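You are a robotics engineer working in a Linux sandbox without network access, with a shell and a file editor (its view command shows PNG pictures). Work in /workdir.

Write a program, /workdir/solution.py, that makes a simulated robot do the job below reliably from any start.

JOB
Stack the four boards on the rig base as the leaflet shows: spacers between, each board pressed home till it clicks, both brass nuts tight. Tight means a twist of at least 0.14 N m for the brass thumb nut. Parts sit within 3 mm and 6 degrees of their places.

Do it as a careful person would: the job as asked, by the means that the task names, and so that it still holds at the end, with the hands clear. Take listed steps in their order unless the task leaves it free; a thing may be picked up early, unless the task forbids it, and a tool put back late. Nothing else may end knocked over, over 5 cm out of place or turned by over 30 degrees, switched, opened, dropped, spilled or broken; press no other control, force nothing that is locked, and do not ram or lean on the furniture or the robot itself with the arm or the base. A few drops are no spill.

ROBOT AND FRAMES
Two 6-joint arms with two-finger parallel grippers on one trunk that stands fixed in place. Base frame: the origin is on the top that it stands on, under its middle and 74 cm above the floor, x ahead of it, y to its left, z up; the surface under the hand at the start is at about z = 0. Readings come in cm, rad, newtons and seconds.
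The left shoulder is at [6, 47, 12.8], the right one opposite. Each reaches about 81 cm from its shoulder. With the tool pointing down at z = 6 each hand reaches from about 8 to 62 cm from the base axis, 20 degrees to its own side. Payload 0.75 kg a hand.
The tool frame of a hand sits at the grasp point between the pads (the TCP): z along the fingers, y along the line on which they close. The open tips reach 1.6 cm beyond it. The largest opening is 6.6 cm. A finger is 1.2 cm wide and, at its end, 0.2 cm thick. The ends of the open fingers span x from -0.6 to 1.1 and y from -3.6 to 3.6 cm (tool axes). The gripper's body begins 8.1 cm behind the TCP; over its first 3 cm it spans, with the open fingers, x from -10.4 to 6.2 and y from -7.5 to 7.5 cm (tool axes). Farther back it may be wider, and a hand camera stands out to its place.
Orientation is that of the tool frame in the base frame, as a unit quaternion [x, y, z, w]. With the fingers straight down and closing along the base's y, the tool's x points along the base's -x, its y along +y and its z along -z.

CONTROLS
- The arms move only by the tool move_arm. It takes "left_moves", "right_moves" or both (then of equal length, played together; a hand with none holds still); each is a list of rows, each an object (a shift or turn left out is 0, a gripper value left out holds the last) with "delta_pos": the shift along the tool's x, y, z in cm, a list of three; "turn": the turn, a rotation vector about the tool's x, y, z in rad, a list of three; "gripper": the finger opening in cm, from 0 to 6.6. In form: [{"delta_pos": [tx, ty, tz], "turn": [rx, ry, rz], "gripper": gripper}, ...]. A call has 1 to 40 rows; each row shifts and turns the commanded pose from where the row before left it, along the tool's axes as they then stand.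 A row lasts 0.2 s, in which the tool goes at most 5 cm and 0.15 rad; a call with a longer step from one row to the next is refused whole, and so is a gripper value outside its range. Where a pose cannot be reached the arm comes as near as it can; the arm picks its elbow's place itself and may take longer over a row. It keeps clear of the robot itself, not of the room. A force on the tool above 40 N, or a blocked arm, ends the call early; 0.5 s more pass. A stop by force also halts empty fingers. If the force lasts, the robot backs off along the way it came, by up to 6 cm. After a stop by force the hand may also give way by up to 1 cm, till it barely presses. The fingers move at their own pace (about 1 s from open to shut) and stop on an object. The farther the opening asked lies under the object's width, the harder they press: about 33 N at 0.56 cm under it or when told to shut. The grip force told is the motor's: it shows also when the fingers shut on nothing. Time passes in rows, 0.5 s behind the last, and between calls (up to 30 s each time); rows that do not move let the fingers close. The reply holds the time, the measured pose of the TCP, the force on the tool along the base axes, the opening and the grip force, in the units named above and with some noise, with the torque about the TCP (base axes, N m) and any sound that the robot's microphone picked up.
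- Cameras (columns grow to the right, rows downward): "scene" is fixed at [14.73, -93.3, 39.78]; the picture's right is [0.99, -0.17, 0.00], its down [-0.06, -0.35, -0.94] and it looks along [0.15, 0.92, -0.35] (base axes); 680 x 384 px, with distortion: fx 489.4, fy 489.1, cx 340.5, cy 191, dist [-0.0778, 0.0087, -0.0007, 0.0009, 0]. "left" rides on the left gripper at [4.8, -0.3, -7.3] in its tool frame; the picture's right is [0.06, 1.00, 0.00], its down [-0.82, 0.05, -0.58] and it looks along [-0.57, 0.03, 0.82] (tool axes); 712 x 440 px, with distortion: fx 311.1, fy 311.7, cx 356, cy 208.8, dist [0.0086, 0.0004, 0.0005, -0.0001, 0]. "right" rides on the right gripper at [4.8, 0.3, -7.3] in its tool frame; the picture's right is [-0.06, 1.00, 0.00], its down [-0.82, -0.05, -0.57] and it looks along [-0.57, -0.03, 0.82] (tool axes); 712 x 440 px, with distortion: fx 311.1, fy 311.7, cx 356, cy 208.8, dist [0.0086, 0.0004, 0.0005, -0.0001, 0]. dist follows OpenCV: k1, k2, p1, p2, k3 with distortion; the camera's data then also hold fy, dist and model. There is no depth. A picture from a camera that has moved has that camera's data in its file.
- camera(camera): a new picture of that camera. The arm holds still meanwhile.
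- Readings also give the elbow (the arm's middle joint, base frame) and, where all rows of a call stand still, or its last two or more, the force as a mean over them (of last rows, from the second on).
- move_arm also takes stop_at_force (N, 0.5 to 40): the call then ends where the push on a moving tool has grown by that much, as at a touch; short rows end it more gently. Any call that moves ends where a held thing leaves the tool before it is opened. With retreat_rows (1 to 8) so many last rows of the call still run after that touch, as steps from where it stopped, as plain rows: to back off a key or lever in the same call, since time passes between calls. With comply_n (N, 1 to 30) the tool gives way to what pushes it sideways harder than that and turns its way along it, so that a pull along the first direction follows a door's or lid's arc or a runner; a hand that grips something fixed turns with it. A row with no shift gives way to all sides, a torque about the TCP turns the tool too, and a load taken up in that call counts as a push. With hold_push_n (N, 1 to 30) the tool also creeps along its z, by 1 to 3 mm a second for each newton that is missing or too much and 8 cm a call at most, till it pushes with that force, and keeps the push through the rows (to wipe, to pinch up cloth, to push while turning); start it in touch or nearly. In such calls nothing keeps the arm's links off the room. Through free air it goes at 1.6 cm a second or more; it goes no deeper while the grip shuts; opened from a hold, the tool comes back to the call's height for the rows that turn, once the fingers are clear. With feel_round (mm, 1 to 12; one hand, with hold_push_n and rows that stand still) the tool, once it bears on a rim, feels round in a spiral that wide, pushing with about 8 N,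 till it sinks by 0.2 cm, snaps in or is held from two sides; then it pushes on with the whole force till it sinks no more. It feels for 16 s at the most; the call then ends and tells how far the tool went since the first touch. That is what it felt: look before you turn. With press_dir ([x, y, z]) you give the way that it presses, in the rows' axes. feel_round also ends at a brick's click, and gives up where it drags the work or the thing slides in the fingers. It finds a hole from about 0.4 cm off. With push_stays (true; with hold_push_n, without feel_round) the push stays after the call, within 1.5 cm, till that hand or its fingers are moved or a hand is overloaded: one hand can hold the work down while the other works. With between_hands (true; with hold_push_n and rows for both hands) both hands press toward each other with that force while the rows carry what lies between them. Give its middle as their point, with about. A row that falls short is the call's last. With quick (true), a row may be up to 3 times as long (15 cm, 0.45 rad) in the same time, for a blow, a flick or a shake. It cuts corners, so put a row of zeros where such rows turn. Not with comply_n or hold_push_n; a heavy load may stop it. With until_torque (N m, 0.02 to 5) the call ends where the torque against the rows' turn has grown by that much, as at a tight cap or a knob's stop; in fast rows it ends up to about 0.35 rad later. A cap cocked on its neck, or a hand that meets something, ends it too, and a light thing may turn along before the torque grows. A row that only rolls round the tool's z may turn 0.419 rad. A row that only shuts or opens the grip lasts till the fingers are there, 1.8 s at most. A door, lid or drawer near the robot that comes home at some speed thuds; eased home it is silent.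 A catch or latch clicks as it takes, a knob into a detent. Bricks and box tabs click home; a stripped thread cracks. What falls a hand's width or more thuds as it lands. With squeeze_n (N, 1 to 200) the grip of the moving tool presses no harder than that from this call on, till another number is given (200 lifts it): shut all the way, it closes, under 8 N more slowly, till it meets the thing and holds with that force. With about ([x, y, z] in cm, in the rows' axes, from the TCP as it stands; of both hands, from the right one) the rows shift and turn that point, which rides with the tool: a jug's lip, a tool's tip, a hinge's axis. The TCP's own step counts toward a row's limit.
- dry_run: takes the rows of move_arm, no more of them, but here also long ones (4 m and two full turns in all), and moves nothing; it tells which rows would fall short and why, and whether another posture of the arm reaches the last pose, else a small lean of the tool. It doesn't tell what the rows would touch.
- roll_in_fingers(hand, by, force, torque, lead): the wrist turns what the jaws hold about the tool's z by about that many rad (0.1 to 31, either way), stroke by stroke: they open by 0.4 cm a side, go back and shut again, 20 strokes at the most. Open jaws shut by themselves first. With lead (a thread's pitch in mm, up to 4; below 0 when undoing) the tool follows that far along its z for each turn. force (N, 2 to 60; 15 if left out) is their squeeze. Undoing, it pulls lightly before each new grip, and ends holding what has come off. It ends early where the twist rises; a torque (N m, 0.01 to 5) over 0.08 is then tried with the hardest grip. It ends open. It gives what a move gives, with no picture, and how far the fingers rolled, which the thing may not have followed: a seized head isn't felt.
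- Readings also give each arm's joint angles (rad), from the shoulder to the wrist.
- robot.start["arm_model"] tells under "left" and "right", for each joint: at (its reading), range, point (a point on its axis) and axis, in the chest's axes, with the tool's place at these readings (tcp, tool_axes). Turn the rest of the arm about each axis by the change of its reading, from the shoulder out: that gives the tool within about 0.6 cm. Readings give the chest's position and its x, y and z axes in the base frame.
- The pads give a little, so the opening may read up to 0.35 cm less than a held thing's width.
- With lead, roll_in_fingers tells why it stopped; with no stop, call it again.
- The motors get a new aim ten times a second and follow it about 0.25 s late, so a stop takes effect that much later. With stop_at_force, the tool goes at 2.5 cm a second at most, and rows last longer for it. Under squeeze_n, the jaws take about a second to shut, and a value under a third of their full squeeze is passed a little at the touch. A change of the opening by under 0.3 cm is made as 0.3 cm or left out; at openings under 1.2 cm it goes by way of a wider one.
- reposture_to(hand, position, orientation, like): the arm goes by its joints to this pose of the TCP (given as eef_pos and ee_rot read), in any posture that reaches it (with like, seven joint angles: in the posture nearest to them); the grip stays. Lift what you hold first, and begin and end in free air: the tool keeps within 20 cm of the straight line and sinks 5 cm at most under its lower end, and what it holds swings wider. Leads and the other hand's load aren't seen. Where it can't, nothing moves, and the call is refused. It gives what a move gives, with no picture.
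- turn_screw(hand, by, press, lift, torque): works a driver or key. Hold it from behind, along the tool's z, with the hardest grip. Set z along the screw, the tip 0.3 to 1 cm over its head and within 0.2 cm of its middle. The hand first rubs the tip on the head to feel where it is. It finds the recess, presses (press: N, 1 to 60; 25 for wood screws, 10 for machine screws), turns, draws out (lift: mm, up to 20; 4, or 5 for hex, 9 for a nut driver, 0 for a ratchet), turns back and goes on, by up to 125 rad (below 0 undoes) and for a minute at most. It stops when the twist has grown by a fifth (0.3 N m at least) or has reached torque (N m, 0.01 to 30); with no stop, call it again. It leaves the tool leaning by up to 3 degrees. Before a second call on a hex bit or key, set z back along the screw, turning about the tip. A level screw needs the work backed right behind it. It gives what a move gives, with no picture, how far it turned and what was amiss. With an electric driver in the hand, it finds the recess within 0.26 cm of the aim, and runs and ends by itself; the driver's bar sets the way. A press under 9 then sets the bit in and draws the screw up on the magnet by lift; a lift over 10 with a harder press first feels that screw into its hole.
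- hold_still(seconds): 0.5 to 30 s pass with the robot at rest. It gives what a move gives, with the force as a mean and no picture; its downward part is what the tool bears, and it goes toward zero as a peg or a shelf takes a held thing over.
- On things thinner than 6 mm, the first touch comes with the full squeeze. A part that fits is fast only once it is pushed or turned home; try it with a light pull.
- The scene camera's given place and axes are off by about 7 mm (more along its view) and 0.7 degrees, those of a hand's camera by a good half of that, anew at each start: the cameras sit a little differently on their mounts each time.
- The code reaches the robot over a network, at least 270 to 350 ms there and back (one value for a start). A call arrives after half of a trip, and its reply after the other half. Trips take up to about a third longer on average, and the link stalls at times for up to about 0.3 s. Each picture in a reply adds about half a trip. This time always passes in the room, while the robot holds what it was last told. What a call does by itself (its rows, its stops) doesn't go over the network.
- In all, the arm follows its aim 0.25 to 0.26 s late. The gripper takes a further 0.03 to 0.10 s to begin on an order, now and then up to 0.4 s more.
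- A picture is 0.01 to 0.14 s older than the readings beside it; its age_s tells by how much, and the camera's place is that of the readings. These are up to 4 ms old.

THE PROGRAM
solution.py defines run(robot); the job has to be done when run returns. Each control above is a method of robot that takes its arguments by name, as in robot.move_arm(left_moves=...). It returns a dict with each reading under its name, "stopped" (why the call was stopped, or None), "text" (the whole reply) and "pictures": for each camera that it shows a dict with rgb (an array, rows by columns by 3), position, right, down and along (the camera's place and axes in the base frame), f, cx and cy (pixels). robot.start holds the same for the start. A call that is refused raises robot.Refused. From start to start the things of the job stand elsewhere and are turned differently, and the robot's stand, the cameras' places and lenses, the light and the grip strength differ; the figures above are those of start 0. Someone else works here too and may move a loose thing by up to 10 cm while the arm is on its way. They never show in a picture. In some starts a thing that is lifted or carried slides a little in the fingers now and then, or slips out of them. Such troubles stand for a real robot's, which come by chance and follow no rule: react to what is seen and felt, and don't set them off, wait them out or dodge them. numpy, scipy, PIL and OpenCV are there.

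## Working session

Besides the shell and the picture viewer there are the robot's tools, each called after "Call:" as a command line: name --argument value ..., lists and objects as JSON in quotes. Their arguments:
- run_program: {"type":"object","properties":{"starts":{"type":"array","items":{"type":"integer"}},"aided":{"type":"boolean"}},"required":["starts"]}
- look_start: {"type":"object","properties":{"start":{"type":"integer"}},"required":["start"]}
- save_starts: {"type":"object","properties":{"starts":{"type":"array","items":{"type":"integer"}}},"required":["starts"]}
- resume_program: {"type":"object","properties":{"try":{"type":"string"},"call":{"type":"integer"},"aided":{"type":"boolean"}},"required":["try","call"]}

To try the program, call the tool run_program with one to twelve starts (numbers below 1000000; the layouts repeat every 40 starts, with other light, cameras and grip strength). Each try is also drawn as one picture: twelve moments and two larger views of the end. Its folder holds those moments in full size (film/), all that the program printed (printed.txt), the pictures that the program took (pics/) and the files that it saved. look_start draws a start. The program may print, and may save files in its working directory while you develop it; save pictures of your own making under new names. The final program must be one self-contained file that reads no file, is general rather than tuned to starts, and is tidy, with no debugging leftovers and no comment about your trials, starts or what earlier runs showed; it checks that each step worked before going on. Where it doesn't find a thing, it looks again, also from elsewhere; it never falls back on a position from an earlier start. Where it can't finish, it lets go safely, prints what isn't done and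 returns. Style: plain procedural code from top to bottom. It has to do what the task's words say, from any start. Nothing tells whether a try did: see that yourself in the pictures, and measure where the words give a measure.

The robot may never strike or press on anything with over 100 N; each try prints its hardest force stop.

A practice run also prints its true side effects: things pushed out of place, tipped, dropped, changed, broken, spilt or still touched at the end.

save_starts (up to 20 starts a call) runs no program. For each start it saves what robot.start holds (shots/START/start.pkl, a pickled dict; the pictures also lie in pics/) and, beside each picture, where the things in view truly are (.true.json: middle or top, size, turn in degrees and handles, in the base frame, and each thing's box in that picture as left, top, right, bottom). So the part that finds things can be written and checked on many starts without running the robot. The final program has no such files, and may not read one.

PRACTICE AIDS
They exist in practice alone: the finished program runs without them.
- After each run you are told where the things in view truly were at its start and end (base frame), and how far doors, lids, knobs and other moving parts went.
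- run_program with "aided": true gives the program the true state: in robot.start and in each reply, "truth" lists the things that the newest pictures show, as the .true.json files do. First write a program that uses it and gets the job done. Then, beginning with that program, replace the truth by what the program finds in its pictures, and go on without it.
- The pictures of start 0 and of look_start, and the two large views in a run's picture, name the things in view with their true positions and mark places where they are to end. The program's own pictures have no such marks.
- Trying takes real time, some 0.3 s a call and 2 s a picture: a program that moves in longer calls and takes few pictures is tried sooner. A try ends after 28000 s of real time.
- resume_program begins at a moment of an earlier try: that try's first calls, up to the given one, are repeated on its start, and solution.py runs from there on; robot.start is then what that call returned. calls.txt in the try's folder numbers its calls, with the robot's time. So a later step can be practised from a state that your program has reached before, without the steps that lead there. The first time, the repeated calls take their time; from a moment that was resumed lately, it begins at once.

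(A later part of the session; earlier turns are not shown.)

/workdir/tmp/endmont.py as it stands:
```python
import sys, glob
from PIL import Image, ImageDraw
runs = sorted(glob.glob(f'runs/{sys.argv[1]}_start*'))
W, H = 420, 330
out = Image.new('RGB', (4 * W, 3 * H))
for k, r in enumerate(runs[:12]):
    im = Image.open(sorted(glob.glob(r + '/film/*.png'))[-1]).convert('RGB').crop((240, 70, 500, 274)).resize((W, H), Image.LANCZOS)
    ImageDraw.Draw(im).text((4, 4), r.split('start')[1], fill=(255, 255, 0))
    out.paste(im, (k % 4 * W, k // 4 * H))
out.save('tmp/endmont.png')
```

View /workdir/tmp/endmont.png

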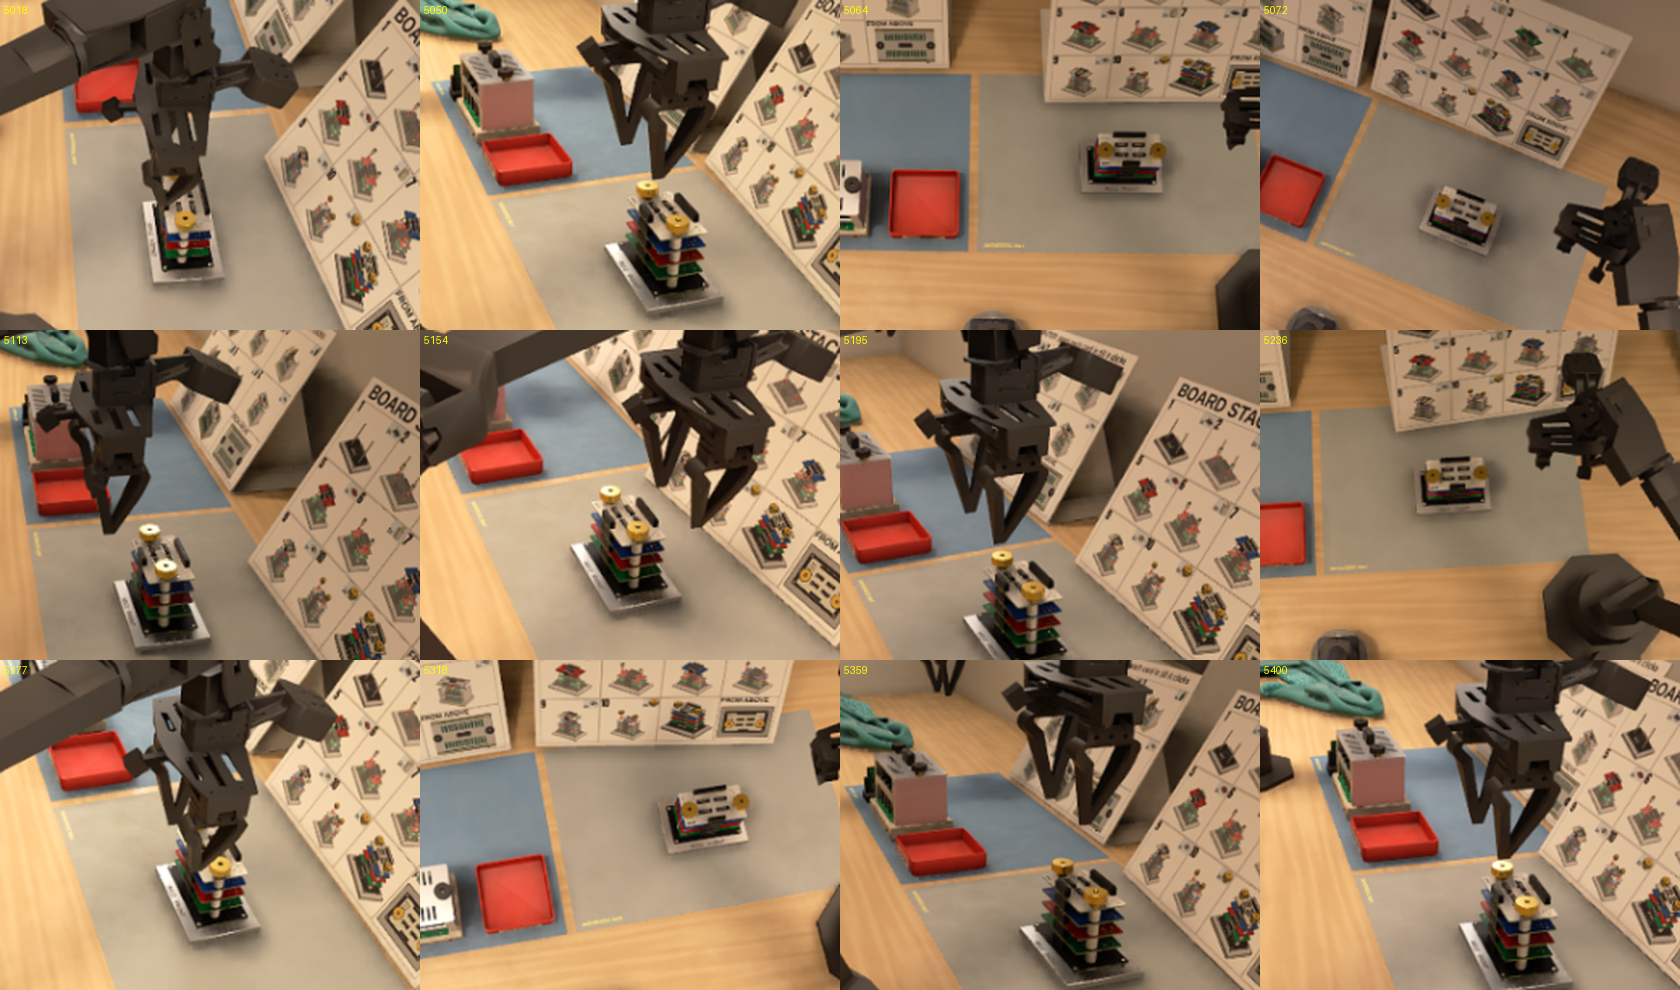

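Call:
run_program --starts '[5441,5482,5523,5564,5605,5646,5687,5728,5769,5811,5852,5893]' --aided false

```text
start 5441: the program ran to its end; ended at 1107 s after 592 calls; force stops 0; side effects: none; picture: runs/072_start5441/film.png
truly, at the start (base frame, cm): nylon spacer middle [23.7, -26.5, 0.8], turned -57.0 degrees; nylon spacer middle [26.8, -22.6, 0.8], turned -101.0 degrees; nylon spacer middle [15.4, -19.8, 0.8], turned -123.0 degrees; nylon spacer middle [18.7, -34.0, 0.8], turned -76.0 degrees; nylon spacer middle [27.3, -6.3, 0.8], turned -83.0 degrees; nylon spacer middle [24.7, -38.8, 0.8], turned 152.0 degrees; nylon spacer middle [24.2, -1.7, 0.8], turned 99.0 degrees; nylon spacer middle [20.4, -37.7, 0.8], turned -97.0 degrees; green rig board middle [43.1, -37.1, 1.1], turned 48.0 degrees; red rig board middle [34.6, -5.3, 1.1], turned -70.0 degrees; blue rig board middle [32.6, -38.4, 1.1], turned -88.0 degrees; white rig board middle [44.2, -2.5, 1.1], turned -99.0 degrees; brass thumb nut middle [26.3, -17.9, 0.9], turned -106.0 degrees; brass thumb nut middle [20.8, -19.6, 0.9], turned -84.0 degrees; thumb nut middle [28.0, 36.2, 11.4], turned -90.0 degrees; card stand middle [27.0, 44.0, 2.2], turned -90.0 degrees
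truly, at the end (base frame, cm): nylon spacer middle [34.8, -26.0, 7.7], turned -104.0 degrees; nylon spacer middle [34.7, -26.0, 2.6], turned -148.0 degrees; nylon spacer middle [34.8, -26.0, 4.3], turned 53.0 degrees; nylon spacer middle [34.7, -26.0, 6.0], turned -133.0 degrees; green rig board middle [35.4, -21.8, 3.5], turned -91.0 degrees; red rig board middle [35.4, -21.8, 5.2], turned -91.0 degrees; blue rig board middle [35.4, -21.8, 6.9], turned -91.0 degrees; white rig board middle [35.4, -21.8, 8.6], turned -91.0 degrees; brass thumb nut middle [34.9, -17.6, 9.5], turned 165.0 degrees; brass thumb nut middle [34.7, -26.0, 9.5], turned -146.0 degrees; card stand middle [27.0, 44.0, 2.2], turned -90.0 degrees; cage lid middle [28.0, 29.0, 11.5], turned -90.0 degrees; card cage middle [28.0, 29.0, 5.8], turned -90.0 degrees; rig base middle [35.4, -21.8, 4.8], turned -91.0 degrees; leaflet middle [64.0, 29.0, 13.3], turned -90.0 degrees; black cartridge middle [27.0, -67.6, 0.9], turned -84.0 degrees
The nut on the right rod left the fingers.
The nut on the right rod is tightened with a twist of 0.27 N m.
The nut on the left rod is tightened with a twist of 0.28 N m.
The four boards are stacked and clicked home, and both nuts are tight.

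start 5482: the program ran to its end; ended at 961 s after 496 calls; force stops 0; side effects: none; picture: runs/072_start5482/film.png
truly, at the start (base frame, cm): nylon spacer middle [24.0, -14.7, 0.8], turned -81.0 degrees; nylon spacer middle [28.7, -31.6, 0.8], turned -103.0 degrees; nylon spacer middle [25.3, -11.4, 0.8], turned -74.0 degrees; nylon spacer middle [20.9, -33.0, 0.8], turned -113.0 degrees; nylon spacer middle [37.9, -10.4, 0.8], turned -63.0 degrees; nylon spacer middle [16.4, -27.5, 0.8], turned -91.0 degrees; nylon spacer middle [18.1, -11.4, 0.8], turned -66.0 degrees; nylon spacer middle [17.5, -42.5, 0.8], turned 17.0 degrees; green rig board middle [46.6, -40.4, 1.1], turned -90.0 degrees; red rig board middle [33.5, -2.8, 1.1], turned -94.0 degrees; blue rig board middle [37.1, -37.3, 1.1], turned -59.0 degrees; white rig board middle [45.0, -6.4, 1.1], turned 110.0 degrees; brass thumb nut middle [20.9, -19.1, 0.9], turned 61.0 degrees; brass thumb nut middle [22.5, -24.2, 0.9], turned -100.0 degrees; thumb nut middle [28.0, 36.2, 11.4], turned -90.0 degrees; card stand middle [27.0, 44.0, 2.2], turned -90.0 degrees
truly, at the end (base frame, cm): nylon spacer middle [34.9, -26.2, 4.3], turned -133.0 degrees; nylon spacer middle [34.9, -26.2, 6.0], turned -152.0 degrees; nylon spacer middle [34.9, -26.1, 2.6], turned 25.0 degrees; nylon spacer middle [34.9, -26.1, 7.7], turned -136.0 degrees; green rig board middle [35.5, -21.9, 3.5], turned -90.0 degrees; red rig board middle [35.5, -21.9, 5.2], turned -90.0 degrees; blue rig board middle [35.5, -21.9, 6.9], turned -90.0 degrees; white rig board middle [35.5, -21.9, 8.6], turned -90.0 degrees; brass thumb nut middle [34.9, -26.1, 9.5], turned 0.0 degrees; brass thumb nut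 middle [34.9, -17.7, 9.5], turned -170.0 degrees; thumb nut middle [28.0, 36.2, 11.4], turned -90.0 degrees; card stand middle [27.0, 44.0, 2.2], turned -90.0 degrees; cage lid middle [28.0, 29.0, 11.5], turned -90.0 degrees; card cage middle [28.0, 29.0, 5.8], turned -90.0 degrees; thumb nut middle [28.0, 21.8, 11.4], turned -90.0 degrees; rig base middle [35.5, -21.9, 4.8], turned -90.0 degrees
The nut on the right rod is tightened with a twist of 0.33 N m.
The nut on the left rod is tightened with a twist of 0.40 N m.
The four boards are stacked and clicked home, and both nuts are tight.

start 5523: the program ran to its end; ended at 963 s after 480 calls; force stops 0; side effects: none; picture: runs/072_start5523/film.png
truly, at the start (base frame, cm): nylon spacer middle [24.1, -33.2, 0.8], turned -101.0 degrees; nylon spacer middle [10.5, -29.7, 0.8], turned -118.0 degrees; nylon spacer middle [31.2, -32.7, 0.8], turned -124.0 degrees; green rig board middle [37.4, -40.4, 1.1], turned -80.0 degrees; red rig board middle [28.9, -5.1, 1.1], turned -86.0 degrees; blue rig board middle [27.1, -40.8, 1.1], turned -90.0 degrees; white rig board middle [38.8, -6.7, 1.1], turned -91.0 degrees; brass thumb nut middle [21.8, -17.7, 0.9], turned -65.0 degrees; brass thumb nut middle [21.8, -24.0, 0.9], turned -88.0 degrees; thumb nut middle [23.0, 36.2, 11.4], turned -90.0 degrees; processor card middle [23.0, 33.2, 6.6], turned -90.0 degrees; cage lid middle [23.0, 29.0, 11.5], turned -90.0 degrees; new card middle [23.0, 30.4, 6.6], turned -90.0 degrees; card stand middle [22.0, 44.0, 2.2], turned -90.0 degrees; leaflet middle [59.0, 29.0, 13.3], turned -90.0 degrees; rig base middle [30.5, -22.0, 4.8], turned -90.0 degrees
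truly, at the end (base frame, cm): nylon spacer middle [29.8, -26.1, 2.6], turned -164.0 degrees; nylon spacer middle [29.8, -26.1, 6.0], turned -99.0 degrees; nylon spacer middle [29.8, -26.2, 7.7], turned 180.0 degrees; nylon spacer middle [29.9, -26.2, 4.3], turned 101.0 degrees; green rig board middle [30.4, -21.9, 3.5], turned -90.0 degrees; red rig board middle [30.4, -21.9, 5.2], turned -90.0 degrees; blue rig board middle [30.4, -21.9, 6.9], turned -90.0 degrees; white rig board middle [30.4, -21.9, 8.6], turned -89.0 degrees; brass thumb nut middle [29.8, -17.7, 9.5], turned -58.0 degrees; brass thumb nut middle [29.8, -26.1, 9.5], turned -105.0 degrees; thumb nut middle [23.0, 36.2, 11.4], turned -90.0 degrees; processor card middle [23.0, 33.2, 6.6], turned -90.0 degrees; rig base middle [30.4, -21.9, 4.8], turned -90.0 degrees; cage lid middle [23.0, 29.0, 11.5], turned -90.0 degrees; new card middle [23.0, 30.4, 6.6], turned -90.0 degrees; card stand middle [22.0, 44.0, 2.2], turned -90.0 degrees
The nut on the right rod is tightened with a twist of 0.39 N m.
The nut on the left rod is tightened with a twist of 0.33 N m.
The four boards are stacked and clicked home, and both nuts are tight.

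start 5564: the program ran to its end; ended at 1324 s after 685 calls; force stops 0; side effects: none; picture: runs/072_start5564/film.png
truly, at the start (base frame, cm): nylon spacer middle [21.6, -20.3, 0.8], turned -58.0 degrees; nylon spacer middle [29.7, -41.2, 0.8], turned -119.0 degrees; nylon spacer middle [27.5, -19.4, 0.8], turned -74.0 degrees; nylon spacer middle [26.5, -36.5, 0.8], turned -71.0 degrees; nylon spacer middle [24.2, -12.3, 0.8], turned -93.0 degrees; nylon spacer middle [37.9, -50.5, 0.8], turned -113.0 degrees; nylon spacer middle [38.0, 0.5, 0.8], turned 108.0 degrees; nylon spacer middle [29.1, -48.1, 0.8], turned 179.0 degrees; green rig board middle [45.9, -43.7, 1.1], turned -97.0 degrees; red rig board middle [35.0, -10.4, 1.1], turned -106.0 degrees; blue rig board middle [36.0, -41.8, 1.1], turned -86.0 degrees; white rig board middle [46.5, -13.7, 1.1], turned -95.0 degrees; brass thumb nut middle [27.4, -25.2, 0.9], turned -106.0 degrees; brass thumb nut middle [22.6, -25.3, 0.9], turned -77.0 degrees; thumb nut middle [28.0, 31.2, 11.4], turned -90.0 degrees; card stand middle [27.0, 39.0, 2.2], turned -90.0 degrees
truly, at the end (base frame, cm): green rig board middle [35.9, -27.6, 3.5], turned -94.0 degrees; red rig board middle [35.9, -27.6, 5.2], turned -94.0 degrees; blue rig board middle [35.9, -27.6, 6.9], turned -94.0 degrees; white rig board middle [35.9, -27.6, 8.6], turned -94.0 degrees; brass thumb nut middle [35.0, -31.8, 9.5], turned -121.0 degrees; brass thumb nut middle [35.7, -23.4, 9.5], turned 160.0 degrees; thumb nut middle [28.0, 31.2, 11.4], turned -90.0 degrees; card stand middle [27.0, 39.0, 2.2], turned -90.0 degrees; processor card middle [28.0, 28.2, 6.6], turned -90.0 degrees; rig base middle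 [35.9, -27.6, 4.8], turned -94.0 degrees; cage lid middle [28.0, 24.0, 11.5], turned -90.0 degrees; new card middle [28.0, 25.4, 6.6], turned -90.0 degrees; program card middle [28.0, 22.6, 6.6], turned -90.0 degrees; card cage middle [28.0, 24.0, 5.8], turned -90.0 degrees; serial card middle [28.0, 19.8, 6.6], turned -90.0 degrees; thumb nut middle [28.0, 16.8, 11.4], turned -90.0 degrees
The green board left the fingers.
The nut on the right rod is tightened with a twist of 0.31 N m.
The nut on the left rod is tightened with a twist of 0.34 N m.
The four boards are stacked and clicked home, and both nuts are tight.

start 5605: the program ran to its end; ended at 1073 s after 544 calls; force stops 0; side effects: none; picture: runs/072_start5605/film.png
truly, at the start (base frame, cm): nylon spacer middle [29.7, -7.2, 0.8], turned 53.0 degrees; nylon spacer middle [26.9, -26.0, 0.8], turned -77.0 degrees; nylon spacer middle [26.4, -14.4, 0.8], turned -75.0 degrees; nylon spacer middle [25.2, -29.7, 0.8], turned -113.0 degrees; nylon spacer middle [14.3, -11.2, 0.8], turned -60.0 degrees; nylon spacer middle [21.8, -34.6, 0.8], turned -113.0 degrees; nylon spacer middle [23.7, -3.8, 0.8], turned -109.0 degrees; nylon spacer middle [18.1, -41.4, 0.8], turned -92.0 degrees; green rig board middle [43.1, -36.0, 1.1], turned -103.0 degrees; red rig board middle [35.7, -4.2, 1.1], turned -95.0 degrees; blue rig board middle [33.5, -38.3, 1.1], turned -73.0 degrees; white rig board middle [43.6, -1.6, 1.1], turned -91.0 degrees; brass thumb nut middle [26.7, -18.7, 0.9], turned -97.0 degrees; brass thumb nut middle [21.1, -22.4, 0.9], turned -41.0 degrees; red tray middle [28.3, 11.4, 1.3], turned -90.0 degrees; thumb nut middle [28.0, 21.8, 11.4], turned -90.0 degrees
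truly, at the end (base frame, cm): nylon spacer middle [33.9, -25.7, 2.6], turned -18.0 degrees; nylon spacer middle [33.9, -25.7, 6.0], turned -92.0 degrees; nylon spacer middle [33.8, -25.7, 4.3], turned -78.0 degrees; nylon spacer middle [33.9, -25.7, 7.7], turned -173.0 degrees; green rig board middle [34.6, -21.5, 3.5], turned -92.0 degrees; red rig board middle [34.6, -21.5, 5.2], turned -92.0 degrees; blue rig board middle [34.6, -21.5, 6.9], turned -92.0 degrees; white rig board middle [34.6, -21.5, 8.6], turned -92.0 degrees; brass thumb nut middle [34.2, -17.3, 9.5], turned -106.0 degrees; brass thumb nut middle [33.9, -25.7, 9.5], turned -94.0 degrees; thumb nut middle [28.0, 36.2, 11.4], turned -90.0 degrees; cage lid middle [28.0, 29.0, 11.5], turned -90.0 degrees; card stand middle [27.0, 44.0, 2.2], turned -90.0 degrees; thumb nut middle [28.0, 21.8, 11.4], turned -90.0 degrees; card cage middle [28.0, 29.0, 5.8], turned -90.0 degrees; rig base middle [34.6, -21.5, 4.8], turned -92.0 degrees
The nut on the right rod left the fingers.
The nut on the right rod is tightened with a twist of 0.32 N m.
The nut on the left rod is tightened with a twist of 0.35 N m.
The four boards are stacked and clicked home, and both nuts are tight.

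start 5646: the program ran to its end; ended at 1132 s after 586 calls; force stops 0; side effects: none; picture: runs/072_start5646/film.png
truly, at the start (base frame, cm): nylon spacer middle [18.7, -18.7, 0.8], turned -65.0 degrees; nylon spacer middle [22.2, -30.9, 0.8], turned -102.0 degrees; nylon spacer middle [25.5, -8.4, 0.8], turned -99.0 degrees; nylon spacer middle [19.3, -29.8, 0.8], turned -108.0 degrees; nylon spacer middle [18.5, -11.5, 0.8], turned -23.0 degrees; nylon spacer middle [25.8, -30.4, 0.8], turned -114.0 degrees; nylon spacer middle [35.6, -11.2, 0.8], turned -96.0 degrees; nylon spacer middle [37.6, -46.3, 0.8], turned -71.0 degrees; green rig board middle [44.9, -40.6, 1.1], turned -82.0 degrees; red rig board middle [33.1, -2.1, 1.1], turned -99.0 degrees; blue rig board middle [34.3, -38.3, 1.1], turned -108.0 degrees; white rig board middle [46.3, -11.4, 1.1], turned -84.0 degrees; brass thumb nut middle [25.3, -19.4, 0.9], turned 161.0 degrees; brass thumb nut middle [24.5, -25.5, 0.9], turned -95.0 degrees; thumb nut middle [28.0, 36.2, 11.4], turned -90.0 degrees; cage lid middle [28.0, 29.0, 11.5], turned -90.0 degrees
truly, at the end (base frame, cm): nylon spacer middle [33.7, -26.3, 7.7], turned -165.0 degrees; nylon spacer middle [33.8, -26.3, 6.0], turned -130.0 degrees; nylon spacer middle [33.8, -26.3, 4.3], turned -161.0 degrees; nylon spacer middle [33.7, -26.3, 2.6], turned -84.0 degrees; green rig board middle [35.0, -22.3, 3.5], turned -100.0 degrees; red rig board middle [35.0, -22.3, 5.2], turned -100.0 degrees; blue rig board middle [35.0, -22.3, 6.9], turned -100.0 degrees; white rig board middle [35.0, -22.3, 8.6], turned -100.0 degrees; brass thumb nut middle [33.7, -26.3, 9.5], turned 128.0 degrees; brass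 thumb nut middle [35.2, -18.0, 9.5], turned -136.0 degrees; thumb nut middle [28.0, 36.2, 11.4], turned -90.0 degrees; cage lid middle [28.0, 29.0, 11.5], turned -90.0 degrees; card stand middle [27.0, 44.0, 2.2], turned -90.0 degrees; rig base middle [35.0, -22.3, 4.8], turned -100.0 degrees; card cage middle [28.0, 29.0, 5.8], turned -90.0 degrees; thumb nut middle [28.0, 21.8, 11.4], turned -90.0 degrees
The nut on the right rod is tightened with a twist of 0.32 N m.
The nut on the left rod is tightened with a twist of 0.32 N m.
The four boards are stacked and clicked home, and both nuts are tight.

start 5687: the program ran to its end; ended at 919 s after 481 calls; force stops 0; side effects: none; picture: runs/072_start5687/film.png
truly, at the start (base frame, cm): nylon spacer middle [13.7, -16.7, 0.8], turned -113.0 degrees; nylon spacer middle [16.9, -27.0, 0.8], turned -83.0 degrees; nylon spacer middle [13.6, -12.3, 0.8], turned -85.0 degrees; nylon spacer middle [13.3, -23.1, 0.8], turned -114.0 degrees; nylon spacer middle [18.4, -1.1, 0.8], turned -70.0 degrees; nylon spacer middle [21.6, -28.9, 0.8], turned -111.0 degrees; nylon spacer middle [16.5, -8.4, 0.8], turned -81.0 degrees; nylon spacer middle [11.3, -34.7, 0.8], turned -82.0 degrees; green rig board middle [36.8, -32.2, 1.1], turned -88.0 degrees; red rig board middle [28.6, -1.7, 1.1], turned -100.0 degrees; blue rig board middle [28.4, -32.0, 1.1], turned -87.0 degrees; white rig board middle [36.7, 3.8, 1.1], turned -88.0 degrees; brass thumb nut middle [19.4, -12.9, 0.9], turned -66.0 degrees; brass thumb nut middle [17.9, -21.5, 0.9], turned -89.0 degrees; thumb nut middle [23.0, 41.2, 11.4], turned -90.0 degrees; processor card middle [23.0, 38.2, 6.6], turned -90.0 degrees
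truly, at the end (base frame, cm): nylon spacer middle [29.9, -21.1, 6.0], turned 177.0 degrees; nylon spacer middle [29.9, -21.1, 7.7], turned -163.0 degrees; nylon spacer middle [29.9, -21.1, 2.6], turned -161.0 degrees; nylon spacer middle [29.9, -21.1, 4.3], turned -155.0 degrees; green rig board middle [30.5, -16.9, 3.5], turned -90.0 degrees; red rig board middle [30.5, -16.9, 5.2], turned -90.0 degrees; blue rig board middle [30.5, -16.9, 6.9], turned -90.0 degrees; white rig board middle [30.5, -16.9, 8.6], turned -90.0 degrees; brass thumb nut middle [29.9, -12.7, 9.5], turned -90.0 degrees; brass thumb nut middle [29.9, -21.1, 9.5], turned -151.0 degrees; thumb nut middle [23.0, 41.2, 11.4], turned -90.0 degrees; processor card middle [23.0, 38.2, 6.6], turned -90.0 degrees; cage lid middle [23.0, 34.0, 11.5], turned -90.0 degrees; new card middle [23.0, 35.4, 6.6], turned -90.0 degrees; program card middle [23.0, 32.6, 6.6], turned -90.0 degrees; leaflet middle [59.0, 34.0, 13.3], turned -90.0 degrees
The nut on the right rod is tightened with a twist of 0.35 N m.
The nut on the left rod is tightened with a twist of 0.32 N m.
The four boards are stacked and clicked home, and both nuts are tight.

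start 5728: the program ran to its end; ended at 1004 s after 523 calls; force stops 0; side effects: none; picture: runs/072_start5728/film.png
truly, at the start (base frame, cm): nylon spacer middle [24.5, -22.5, 0.8], turned -121.0 degrees; nylon spacer middle [29.0, -42.3, 0.8], turned -101.0 degrees; nylon spacer middle [16.9, -19.2, 0.8], turned -83.0 degrees; nylon spacer middle [19.2, -35.9, 0.8], turned -82.0 degrees; nylon spacer middle [12.8, -17.5, 0.8], turned -77.0 degrees; nylon spacer middle [13.4, -37.9, 0.8], turned -127.0 degrees; nylon spacer middle [26.8, -7.2, 0.8], turned -128.0 degrees; nylon spacer middle [17.9, -38.7, 0.8], turned -85.0 degrees; green rig board middle [45.8, -34.1, 1.1], turned -89.0 degrees; red rig board middle [32.6, -11.1, 1.1], turned -97.0 degrees; blue rig board middle [35.7, -42.1, 1.1], turned -90.0 degrees; white rig board middle [46.8, -16.0, 1.1], turned -85.0 degrees; brass thumb nut middle [25.9, -26.6, 0.9], turned -74.0 degrees; brass thumb nut middle [21.4, -28.2, 0.9], turned 152.0 degrees; thumb nut middle [28.0, 16.8, 11.4], turned -90.0 degrees; red tray middle [28.3, 6.4, 1.3], turned -90.0 degrees
truly, at the end (base frame, cm): nylon spacer middle [34.8, -31.1, 4.3], turned -138.0 degrees; nylon spacer middle [34.9, -22.7, 2.6], turned -113.0 degrees; nylon spacer middle [34.9, -22.7, 4.3], turned -150.0 degrees; nylon spacer middle [34.9, -22.8, 7.7], turned -180.0 degrees; nylon spacer middle [34.8, -31.2, 2.6], turned -168.0 degrees; nylon spacer middle [34.9, -22.7, 6.0], turned -121.0 degrees; green rig board middle [35.5, -27.0, 3.5], turned -90.0 degrees; red rig board middle [35.5, -27.0, 5.2], turned -90.0 degrees; blue rig board middle [35.5, -27.0, 6.9], turned -91.0 degrees; white rig board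 middle [35.5, -27.0, 8.6], turned -91.0 degrees; brass thumb nut middle [34.9, -22.7, 9.5], turned -104.0 degrees; brass thumb nut middle [34.9, -31.1, 9.5], turned 101.0 degrees; cage lid middle [28.0, 24.0, 11.5], turned -90.0 degrees; new card middle [28.0, 25.4, 6.6], turned -90.0 degrees; program card middle [28.0, 22.6, 6.6], turned -90.0 degrees; card cage middle [28.0, 24.0, 5.8], turned -90.0 degrees
The nut on the right rod is tightened with a twist of 0.31 N m.
The nut on the left rod is tightened with a twist of 0.31 N m.
The four boards are stacked and clicked home, and both nuts are tight.

start 5769: the program ran to its end; ended at 914 s after 484 calls; force stops 0; side effects: none; picture: runs/072_start5769/film.png
truly, at the start (base frame, cm): nylon spacer middle [27.9, -20.1, 0.8], turned -77.0 degrees; nylon spacer middle [19.9, -22.1, 0.8], turned -84.0 degrees; nylon spacer middle [22.5, -14.8, 0.8], turned -62.0 degrees; nylon spacer middle [21.3, -25.4, 0.8], turned -61.0 degrees; nylon spacer middle [25.5, -13.8, 0.8], turned -72.0 degrees; nylon spacer middle [35.6, -31.7, 0.8], turned -108.0 degrees; nylon spacer middle [17.0, -5.6, 0.8], turned -81.0 degrees; nylon spacer middle [28.0, -35.4, 0.8], turned -102.0 degrees; green rig board middle [46.3, -36.7, 1.1], turned -83.0 degrees; red rig board middle [32.8, -3.2, 1.1], turned -81.0 degrees; blue rig board middle [35.2, -41.0, 1.1], turned -67.0 degrees; white rig board middle [44.0, -5.0, 1.1], turned 159.0 degrees; brass thumb nut middle [23.7, -20.9, 0.9], turned 123.0 degrees; brass thumb nut middle [25.8, -26.2, 0.9], turned -85.0 degrees; thumb nut middle [28.0, 36.2, 11.4], turned -90.0 degrees; cage lid middle [28.0, 29.0, 11.5], turned -90.0 degrees
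truly, at the end (base frame, cm): nylon spacer middle [34.9, -26.1, 6.0], turned -115.0 degrees; nylon spacer middle [34.9, -26.1, 4.3], turned -122.0 degrees; nylon spacer middle [34.9, -26.1, 7.7], turned -128.0 degrees; nylon spacer middle [34.9, -26.1, 2.6], turned -140.0 degrees; green rig board middle [35.5, -21.9, 3.5], turned -91.0 degrees; red rig board middle [35.5, -21.9, 5.2], turned -91.0 degrees; blue rig board middle [35.5, -21.9, 6.9], turned -91.0 degrees; white rig board middle [35.5, -21.9, 8.6], turned -91.0 degrees; brass thumb nut middle [35.0, -17.7, 9.5], turned 75.0 degrees; brass thumb nut middle [34.9, -26.1, 9.5], turned -109.0 degrees; thumb nut middle [28.0, 36.2, 11.4], turned -90.0 degrees; cage lid middle [28.0, 29.0, 11.5], turned -90.0 degrees; rig base middle [35.5, -21.9, 4.8], turned -91.0 degrees; card stand middle [27.0, 44.0, 2.2], turned -90.0 degrees; thumb nut middle [28.0, 21.8, 11.4], turned -90.0 degrees; card cage middle [28.0, 29.0, 5.8], turned -90.0 degrees
The nut on the right rod is tightened with a twist of 0.31 N m.
The nut on the left rod is tightened with a twist of 0.33 N m.
The four boards are stacked and clicked home, and both nuts are tight.

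start 5811: the program ran to its end; ended at 1012 s after 539 calls; force stops 0; side effects: none; picture: runs/072_start5811/film.png
truly, at the start (base frame, cm): nylon spacer middle [28.0, -19.0, 0.8], turned -87.0 degrees; nylon spacer middle [25.6, -28.1, 0.8], turned -90.0 degrees; nylon spacer middle [17.4, -16.7, 0.8], turned -29.0 degrees; nylon spacer middle [17.8, -26.4, 0.8], turned -124.0 degrees; nylon spacer middle [30.2, -12.7, 0.8], turned -43.0 degrees; nylon spacer middle [20.9, -29.8, 0.8], turned -98.0 degrees; nylon spacer middle [25.4, -9.5, 0.8], turned -58.0 degrees; nylon spacer middle [19.5, -44.3, 0.8], turned -28.0 degrees; green rig board middle [44.6, -38.1, 1.1], turned -45.0 degrees; red rig board middle [35.8, -2.5, 1.1], turned -110.0 degrees; blue rig board middle [32.5, -42.7, 1.1], turned -73.0 degrees; white rig board middle [45.4, -8.9, 1.1], turned -100.0 degrees; brass thumb nut middle [22.7, -17.8, 0.9], turned -74.0 degrees; brass thumb nut middle [22.3, -24.7, 0.9], turned -98.0 degrees; thumb nut middle [28.0, 36.2, 11.4], turned -90.0 degrees; cage lid middle [28.0, 29.0, 11.5], turned -90.0 degrees
truly, at the end (base frame, cm): nylon spacer middle [34.9, -26.2, 6.0], turned -126.0 degrees; nylon spacer middle [34.9, -26.2, 7.7], turned -169.0 degrees; nylon spacer middle [35.0, -26.2, 2.6], turned -124.0 degrees; nylon spacer middle [34.9, -26.1, 4.3], turned -45.0 degrees; green rig board middle [35.5, -21.9, 3.5], turned -90.0 degrees; red rig board middle [35.5, -21.9, 5.2], turned -90.0 degrees; blue rig board middle [35.5, -21.9, 6.9], turned -90.0 degrees; white rig board middle [35.5, -21.9, 8.6], turned -90.0 degrees; brass thumb nut middle [34.9, -26.1, 9.5], turned -135.0 degrees; brass thumb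 nut middle [34.9, -17.7, 9.5], turned -152.0 degrees; thumb nut middle [28.0, 36.2, 11.4], turned -90.0 degrees; cage lid middle [28.0, 29.0, 11.5], turned -90.0 degrees; card stand middle [27.0, 44.0, 2.2], turned -90.0 degrees; rig base middle [35.5, -21.9, 4.8], turned -90.0 degrees; card cage middle [28.0, 29.0, 5.8], turned -90.0 degrees; thumb nut middle [28.0, 21.8, 11.4], turned -90.0 degrees
The nut on the right rod is tightened with a twist of 0.28 N m.
The nut on the left rod is tightened with a twist of 0.27 N m.
The four boards are stacked and clicked home, and both nuts are tight.

start 5852: the program ran to its end; ended at 960 s after 509 calls; force stops 0; side effects: none; picture: runs/072_start5852/film.png
truly, at the start (base frame, cm): nylon spacer middle [28.4, -12.1, 0.8], turned -102.0 degrees; nylon spacer middle [21.4, -32.7, 0.8], turned -94.0 degrees; nylon spacer middle [26.6, -18.4, 0.8], turned -94.0 degrees; nylon spacer middle [25.7, -22.2, 0.8], turned -121.0 degrees; nylon spacer middle [19.4, -14.6, 0.8], turned -107.0 degrees; nylon spacer middle [26.2, -39.4, 0.8], turned 81.0 degrees; nylon spacer middle [16.9, -2.7, 0.8], turned -62.0 degrees; nylon spacer middle [35.3, -48.5, 0.8], turned 166.0 degrees; green rig board middle [43.6, -42.4, 1.1], turned -85.0 degrees; red rig board middle [33.6, -7.6, 1.1], turned -90.0 degrees; blue rig board middle [33.7, -36.9, 1.1], turned -93.0 degrees; white rig board middle [41.5, -2.8, 1.1], turned -83.0 degrees; brass thumb nut middle [21.9, -19.2, 0.9], turned -103.0 degrees; brass thumb nut middle [21.4, -23.8, 0.9], turned -108.0 degrees; thumb nut middle [28.0, 36.2, 11.4], turned -90.0 degrees; cage lid middle [28.0, 29.0, 11.5], turned -90.0 degrees
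truly, at the end (base frame, cm): nylon spacer middle [35.0, -26.1, 2.6], turned -82.0 degrees; nylon spacer middle [35.0, -26.1, 4.3], turned -91.0 degrees; nylon spacer middle [35.0, -26.1, 6.0], turned -135.0 degrees; nylon spacer middle [35.0, -26.1, 7.7], turned -175.0 degrees; green rig board middle [35.5, -21.9, 3.5], turned -90.0 degrees; red rig board middle [35.5, -21.9, 5.2], turned -90.0 degrees; blue rig board middle [35.5, -21.9, 6.9], turned -90.0 degrees; white rig board middle [35.5, -21.9, 8.6], turned -90.0 degrees; brass thumb nut middle [35.0, -26.1, 9.5], turned -177.0 degrees; brass thumb nut middle [34.9, -17.7, 9.5], turned -163.0 degrees; thumb nut middle [28.0, 36.2, 11.4], turned -90.0 degrees; cage lid middle [28.0, 29.0, 11.5], turned -90.0 degrees; card stand middle [27.0, 44.0, 2.2], turned -90.0 degrees; rig base middle [35.5, -21.9, 4.8], turned -90.0 degrees; thumb nut middle [28.0, 21.8, 11.4], turned -90.0 degrees; card cage middle [28.0, 29.0, 5.8], turned -90.0 degrees
The nut on the right rod is tightened with a twist of 0.32 N m.
The nut on the left rod is tightened with a twist of 0.28 N m.
The four boards are stacked and clicked home, and both nuts are tight.

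start 5893: the program ran to its end; ended at 1020 s after 529 calls; force stops 0; side effects: none; picture: runs/072_start5893/film.png
truly, at the start (base frame, cm): nylon spacer middle [21.4, -11.9, 0.8], turned -28.0 degrees; nylon spacer middle [19.2, -27.2, 0.8], turned -64.0 degrees; nylon spacer middle [20.8, -15.8, 0.8], turned -109.0 degrees; nylon spacer middle [26.3, -33.1, 0.8], turned -69.0 degrees; nylon spacer middle [15.0, -17.5, 0.8], turned -121.0 degrees; nylon spacer middle [22.0, -40.9, 0.8], turned -70.0 degrees; nylon spacer middle [36.4, 3.0, 0.8], turned -99.0 degrees; nylon spacer middle [23.5, -46.0, 0.8], turned 130.0 degrees; green rig board middle [42.8, -38.7, 1.1], turned -69.0 degrees; red rig board middle [31.6, -7.1, 1.1], turned -96.0 degrees; blue rig board middle [32.1, -39.4, 1.1], turned -93.0 degrees; white rig board middle [42.4, -3.9, 1.1], turned -83.0 degrees; brass thumb nut middle [27.0, -16.8, 0.9], turned -95.0 degrees; brass thumb nut middle [24.1, -21.4, 0.9], turned -130.0 degrees; thumb nut middle [28.0, 36.2, 11.4], turned -90.0 degrees; card stand middle [27.0, 44.0, 2.2], turned -90.0 degrees
truly, at the end (base frame, cm): nylon spacer middle [34.9, -26.1, 7.7], turned -177.0 degrees; nylon spacer middle [34.9, -26.1, 6.0], turned -88.0 degrees; nylon spacer middle [35.0, -26.1, 2.6], turned -166.0 degrees; nylon spacer middle [34.9, -26.1, 4.3], turned 134.0 degrees; green rig board middle [35.5, -21.9, 3.5], turned -90.0 degrees; red rig board middle [35.5, -21.9, 5.2], turned -90.0 degrees; blue rig board middle [35.5, -21.9, 6.9], turned -90.0 degrees; white rig board middle [35.5, -21.9, 8.6], turned -90.0 degrees; brass thumb nut middle [34.9, -26.1, 9.5], turned -104.0 degrees; brass thumb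 nut middle [34.9, -17.7, 9.5], turned -163.0 degrees; thumb nut middle [28.0, 36.2, 11.4], turned -90.0 degrees; card stand middle [27.0, 44.0, 2.2], turned -90.0 degrees; cage lid middle [28.0, 29.0, 11.5], turned -90.0 degrees; card cage middle [28.0, 29.0, 5.8], turned -90.0 degrees; thumb nut middle [28.0, 21.8, 11.4], turned -90.0 degrees; rig base middle [35.5, -21.9, 4.8], turned -90.0 degrees
The nut on the right rod is tightened with a twist of 0.32 N m.
The nut on the left rod is tightened with a twist of 0.26 N m.
The four boards are stacked and clicked home, and both nuts are tight.
```

```bash
cd /workdir && python3 tmp/endmont.py 072; cmp solution.py tmp/final_071.py && echo same; cat runs/07[12]_*/printed.txt | grep -o "twist of [0-9.]*" | sort | sed -n '1p;$p'; cat runs/07[12]_*/printed.txt | grep -c "four boards"; grep -H "left the fingers\|Stopped" runs/07[12]_*/printed.txt
```

```text
same
twist of 0.23
twist of 0.46
24
runs/072_start5441/printed.txt:The nut on the right rod left the fingers.
runs/072_start5564/printed.txt:The green board left the fingers.
runs/072_start5605/printed.txt:The nut on the right rod left the fingers.
```

View /workdir/tmp/endmont.png

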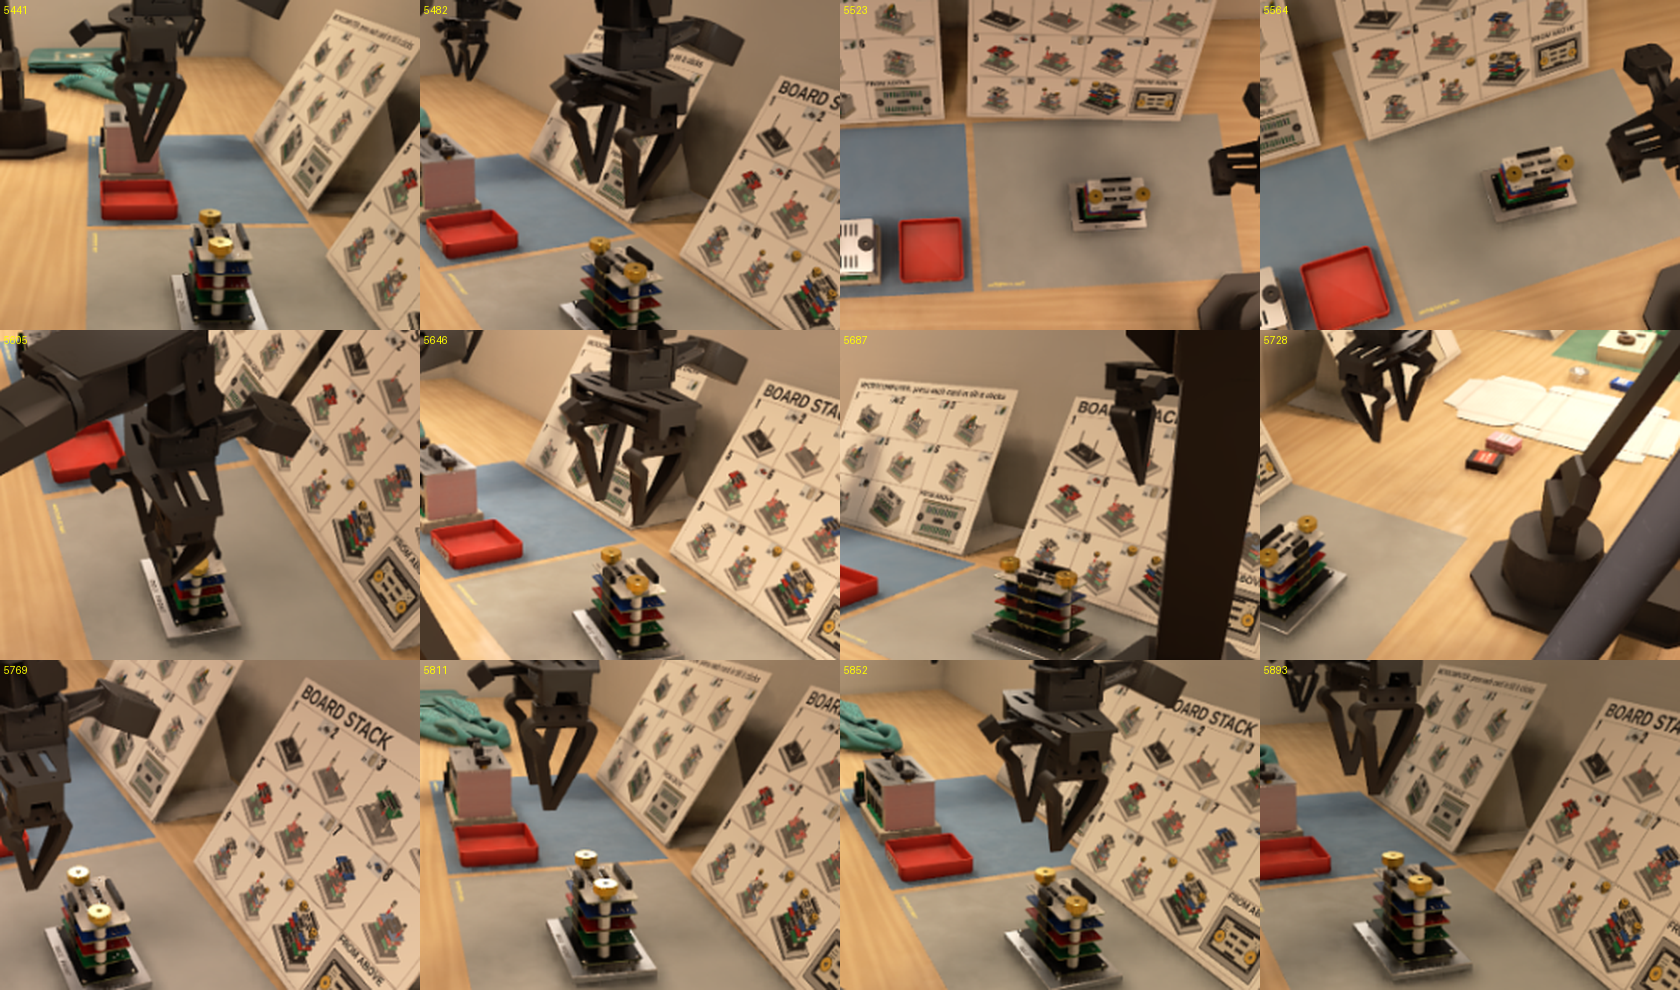

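View /workdir/runs/072_start5564/film.png

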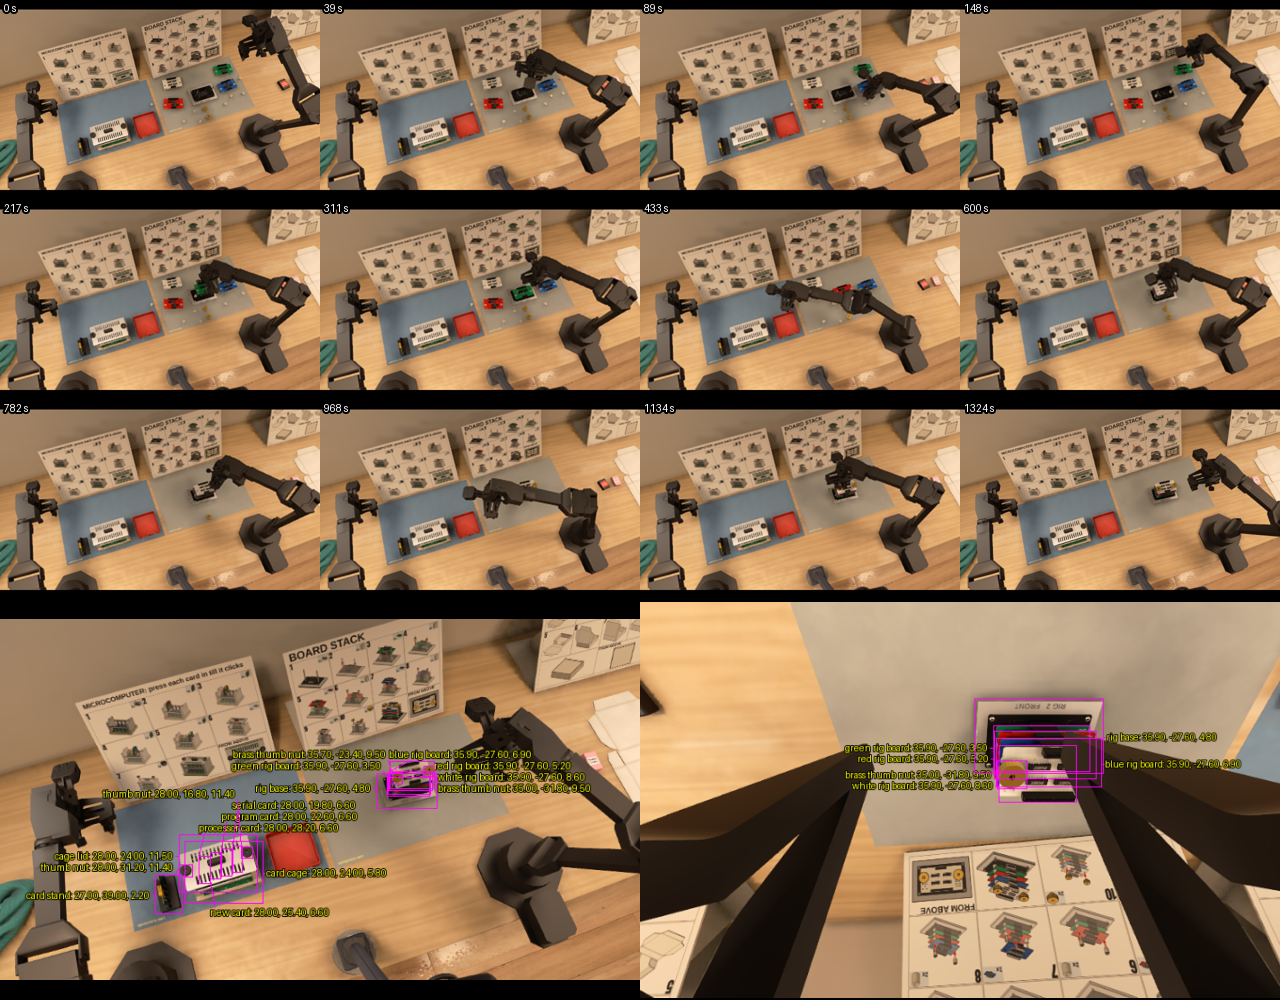

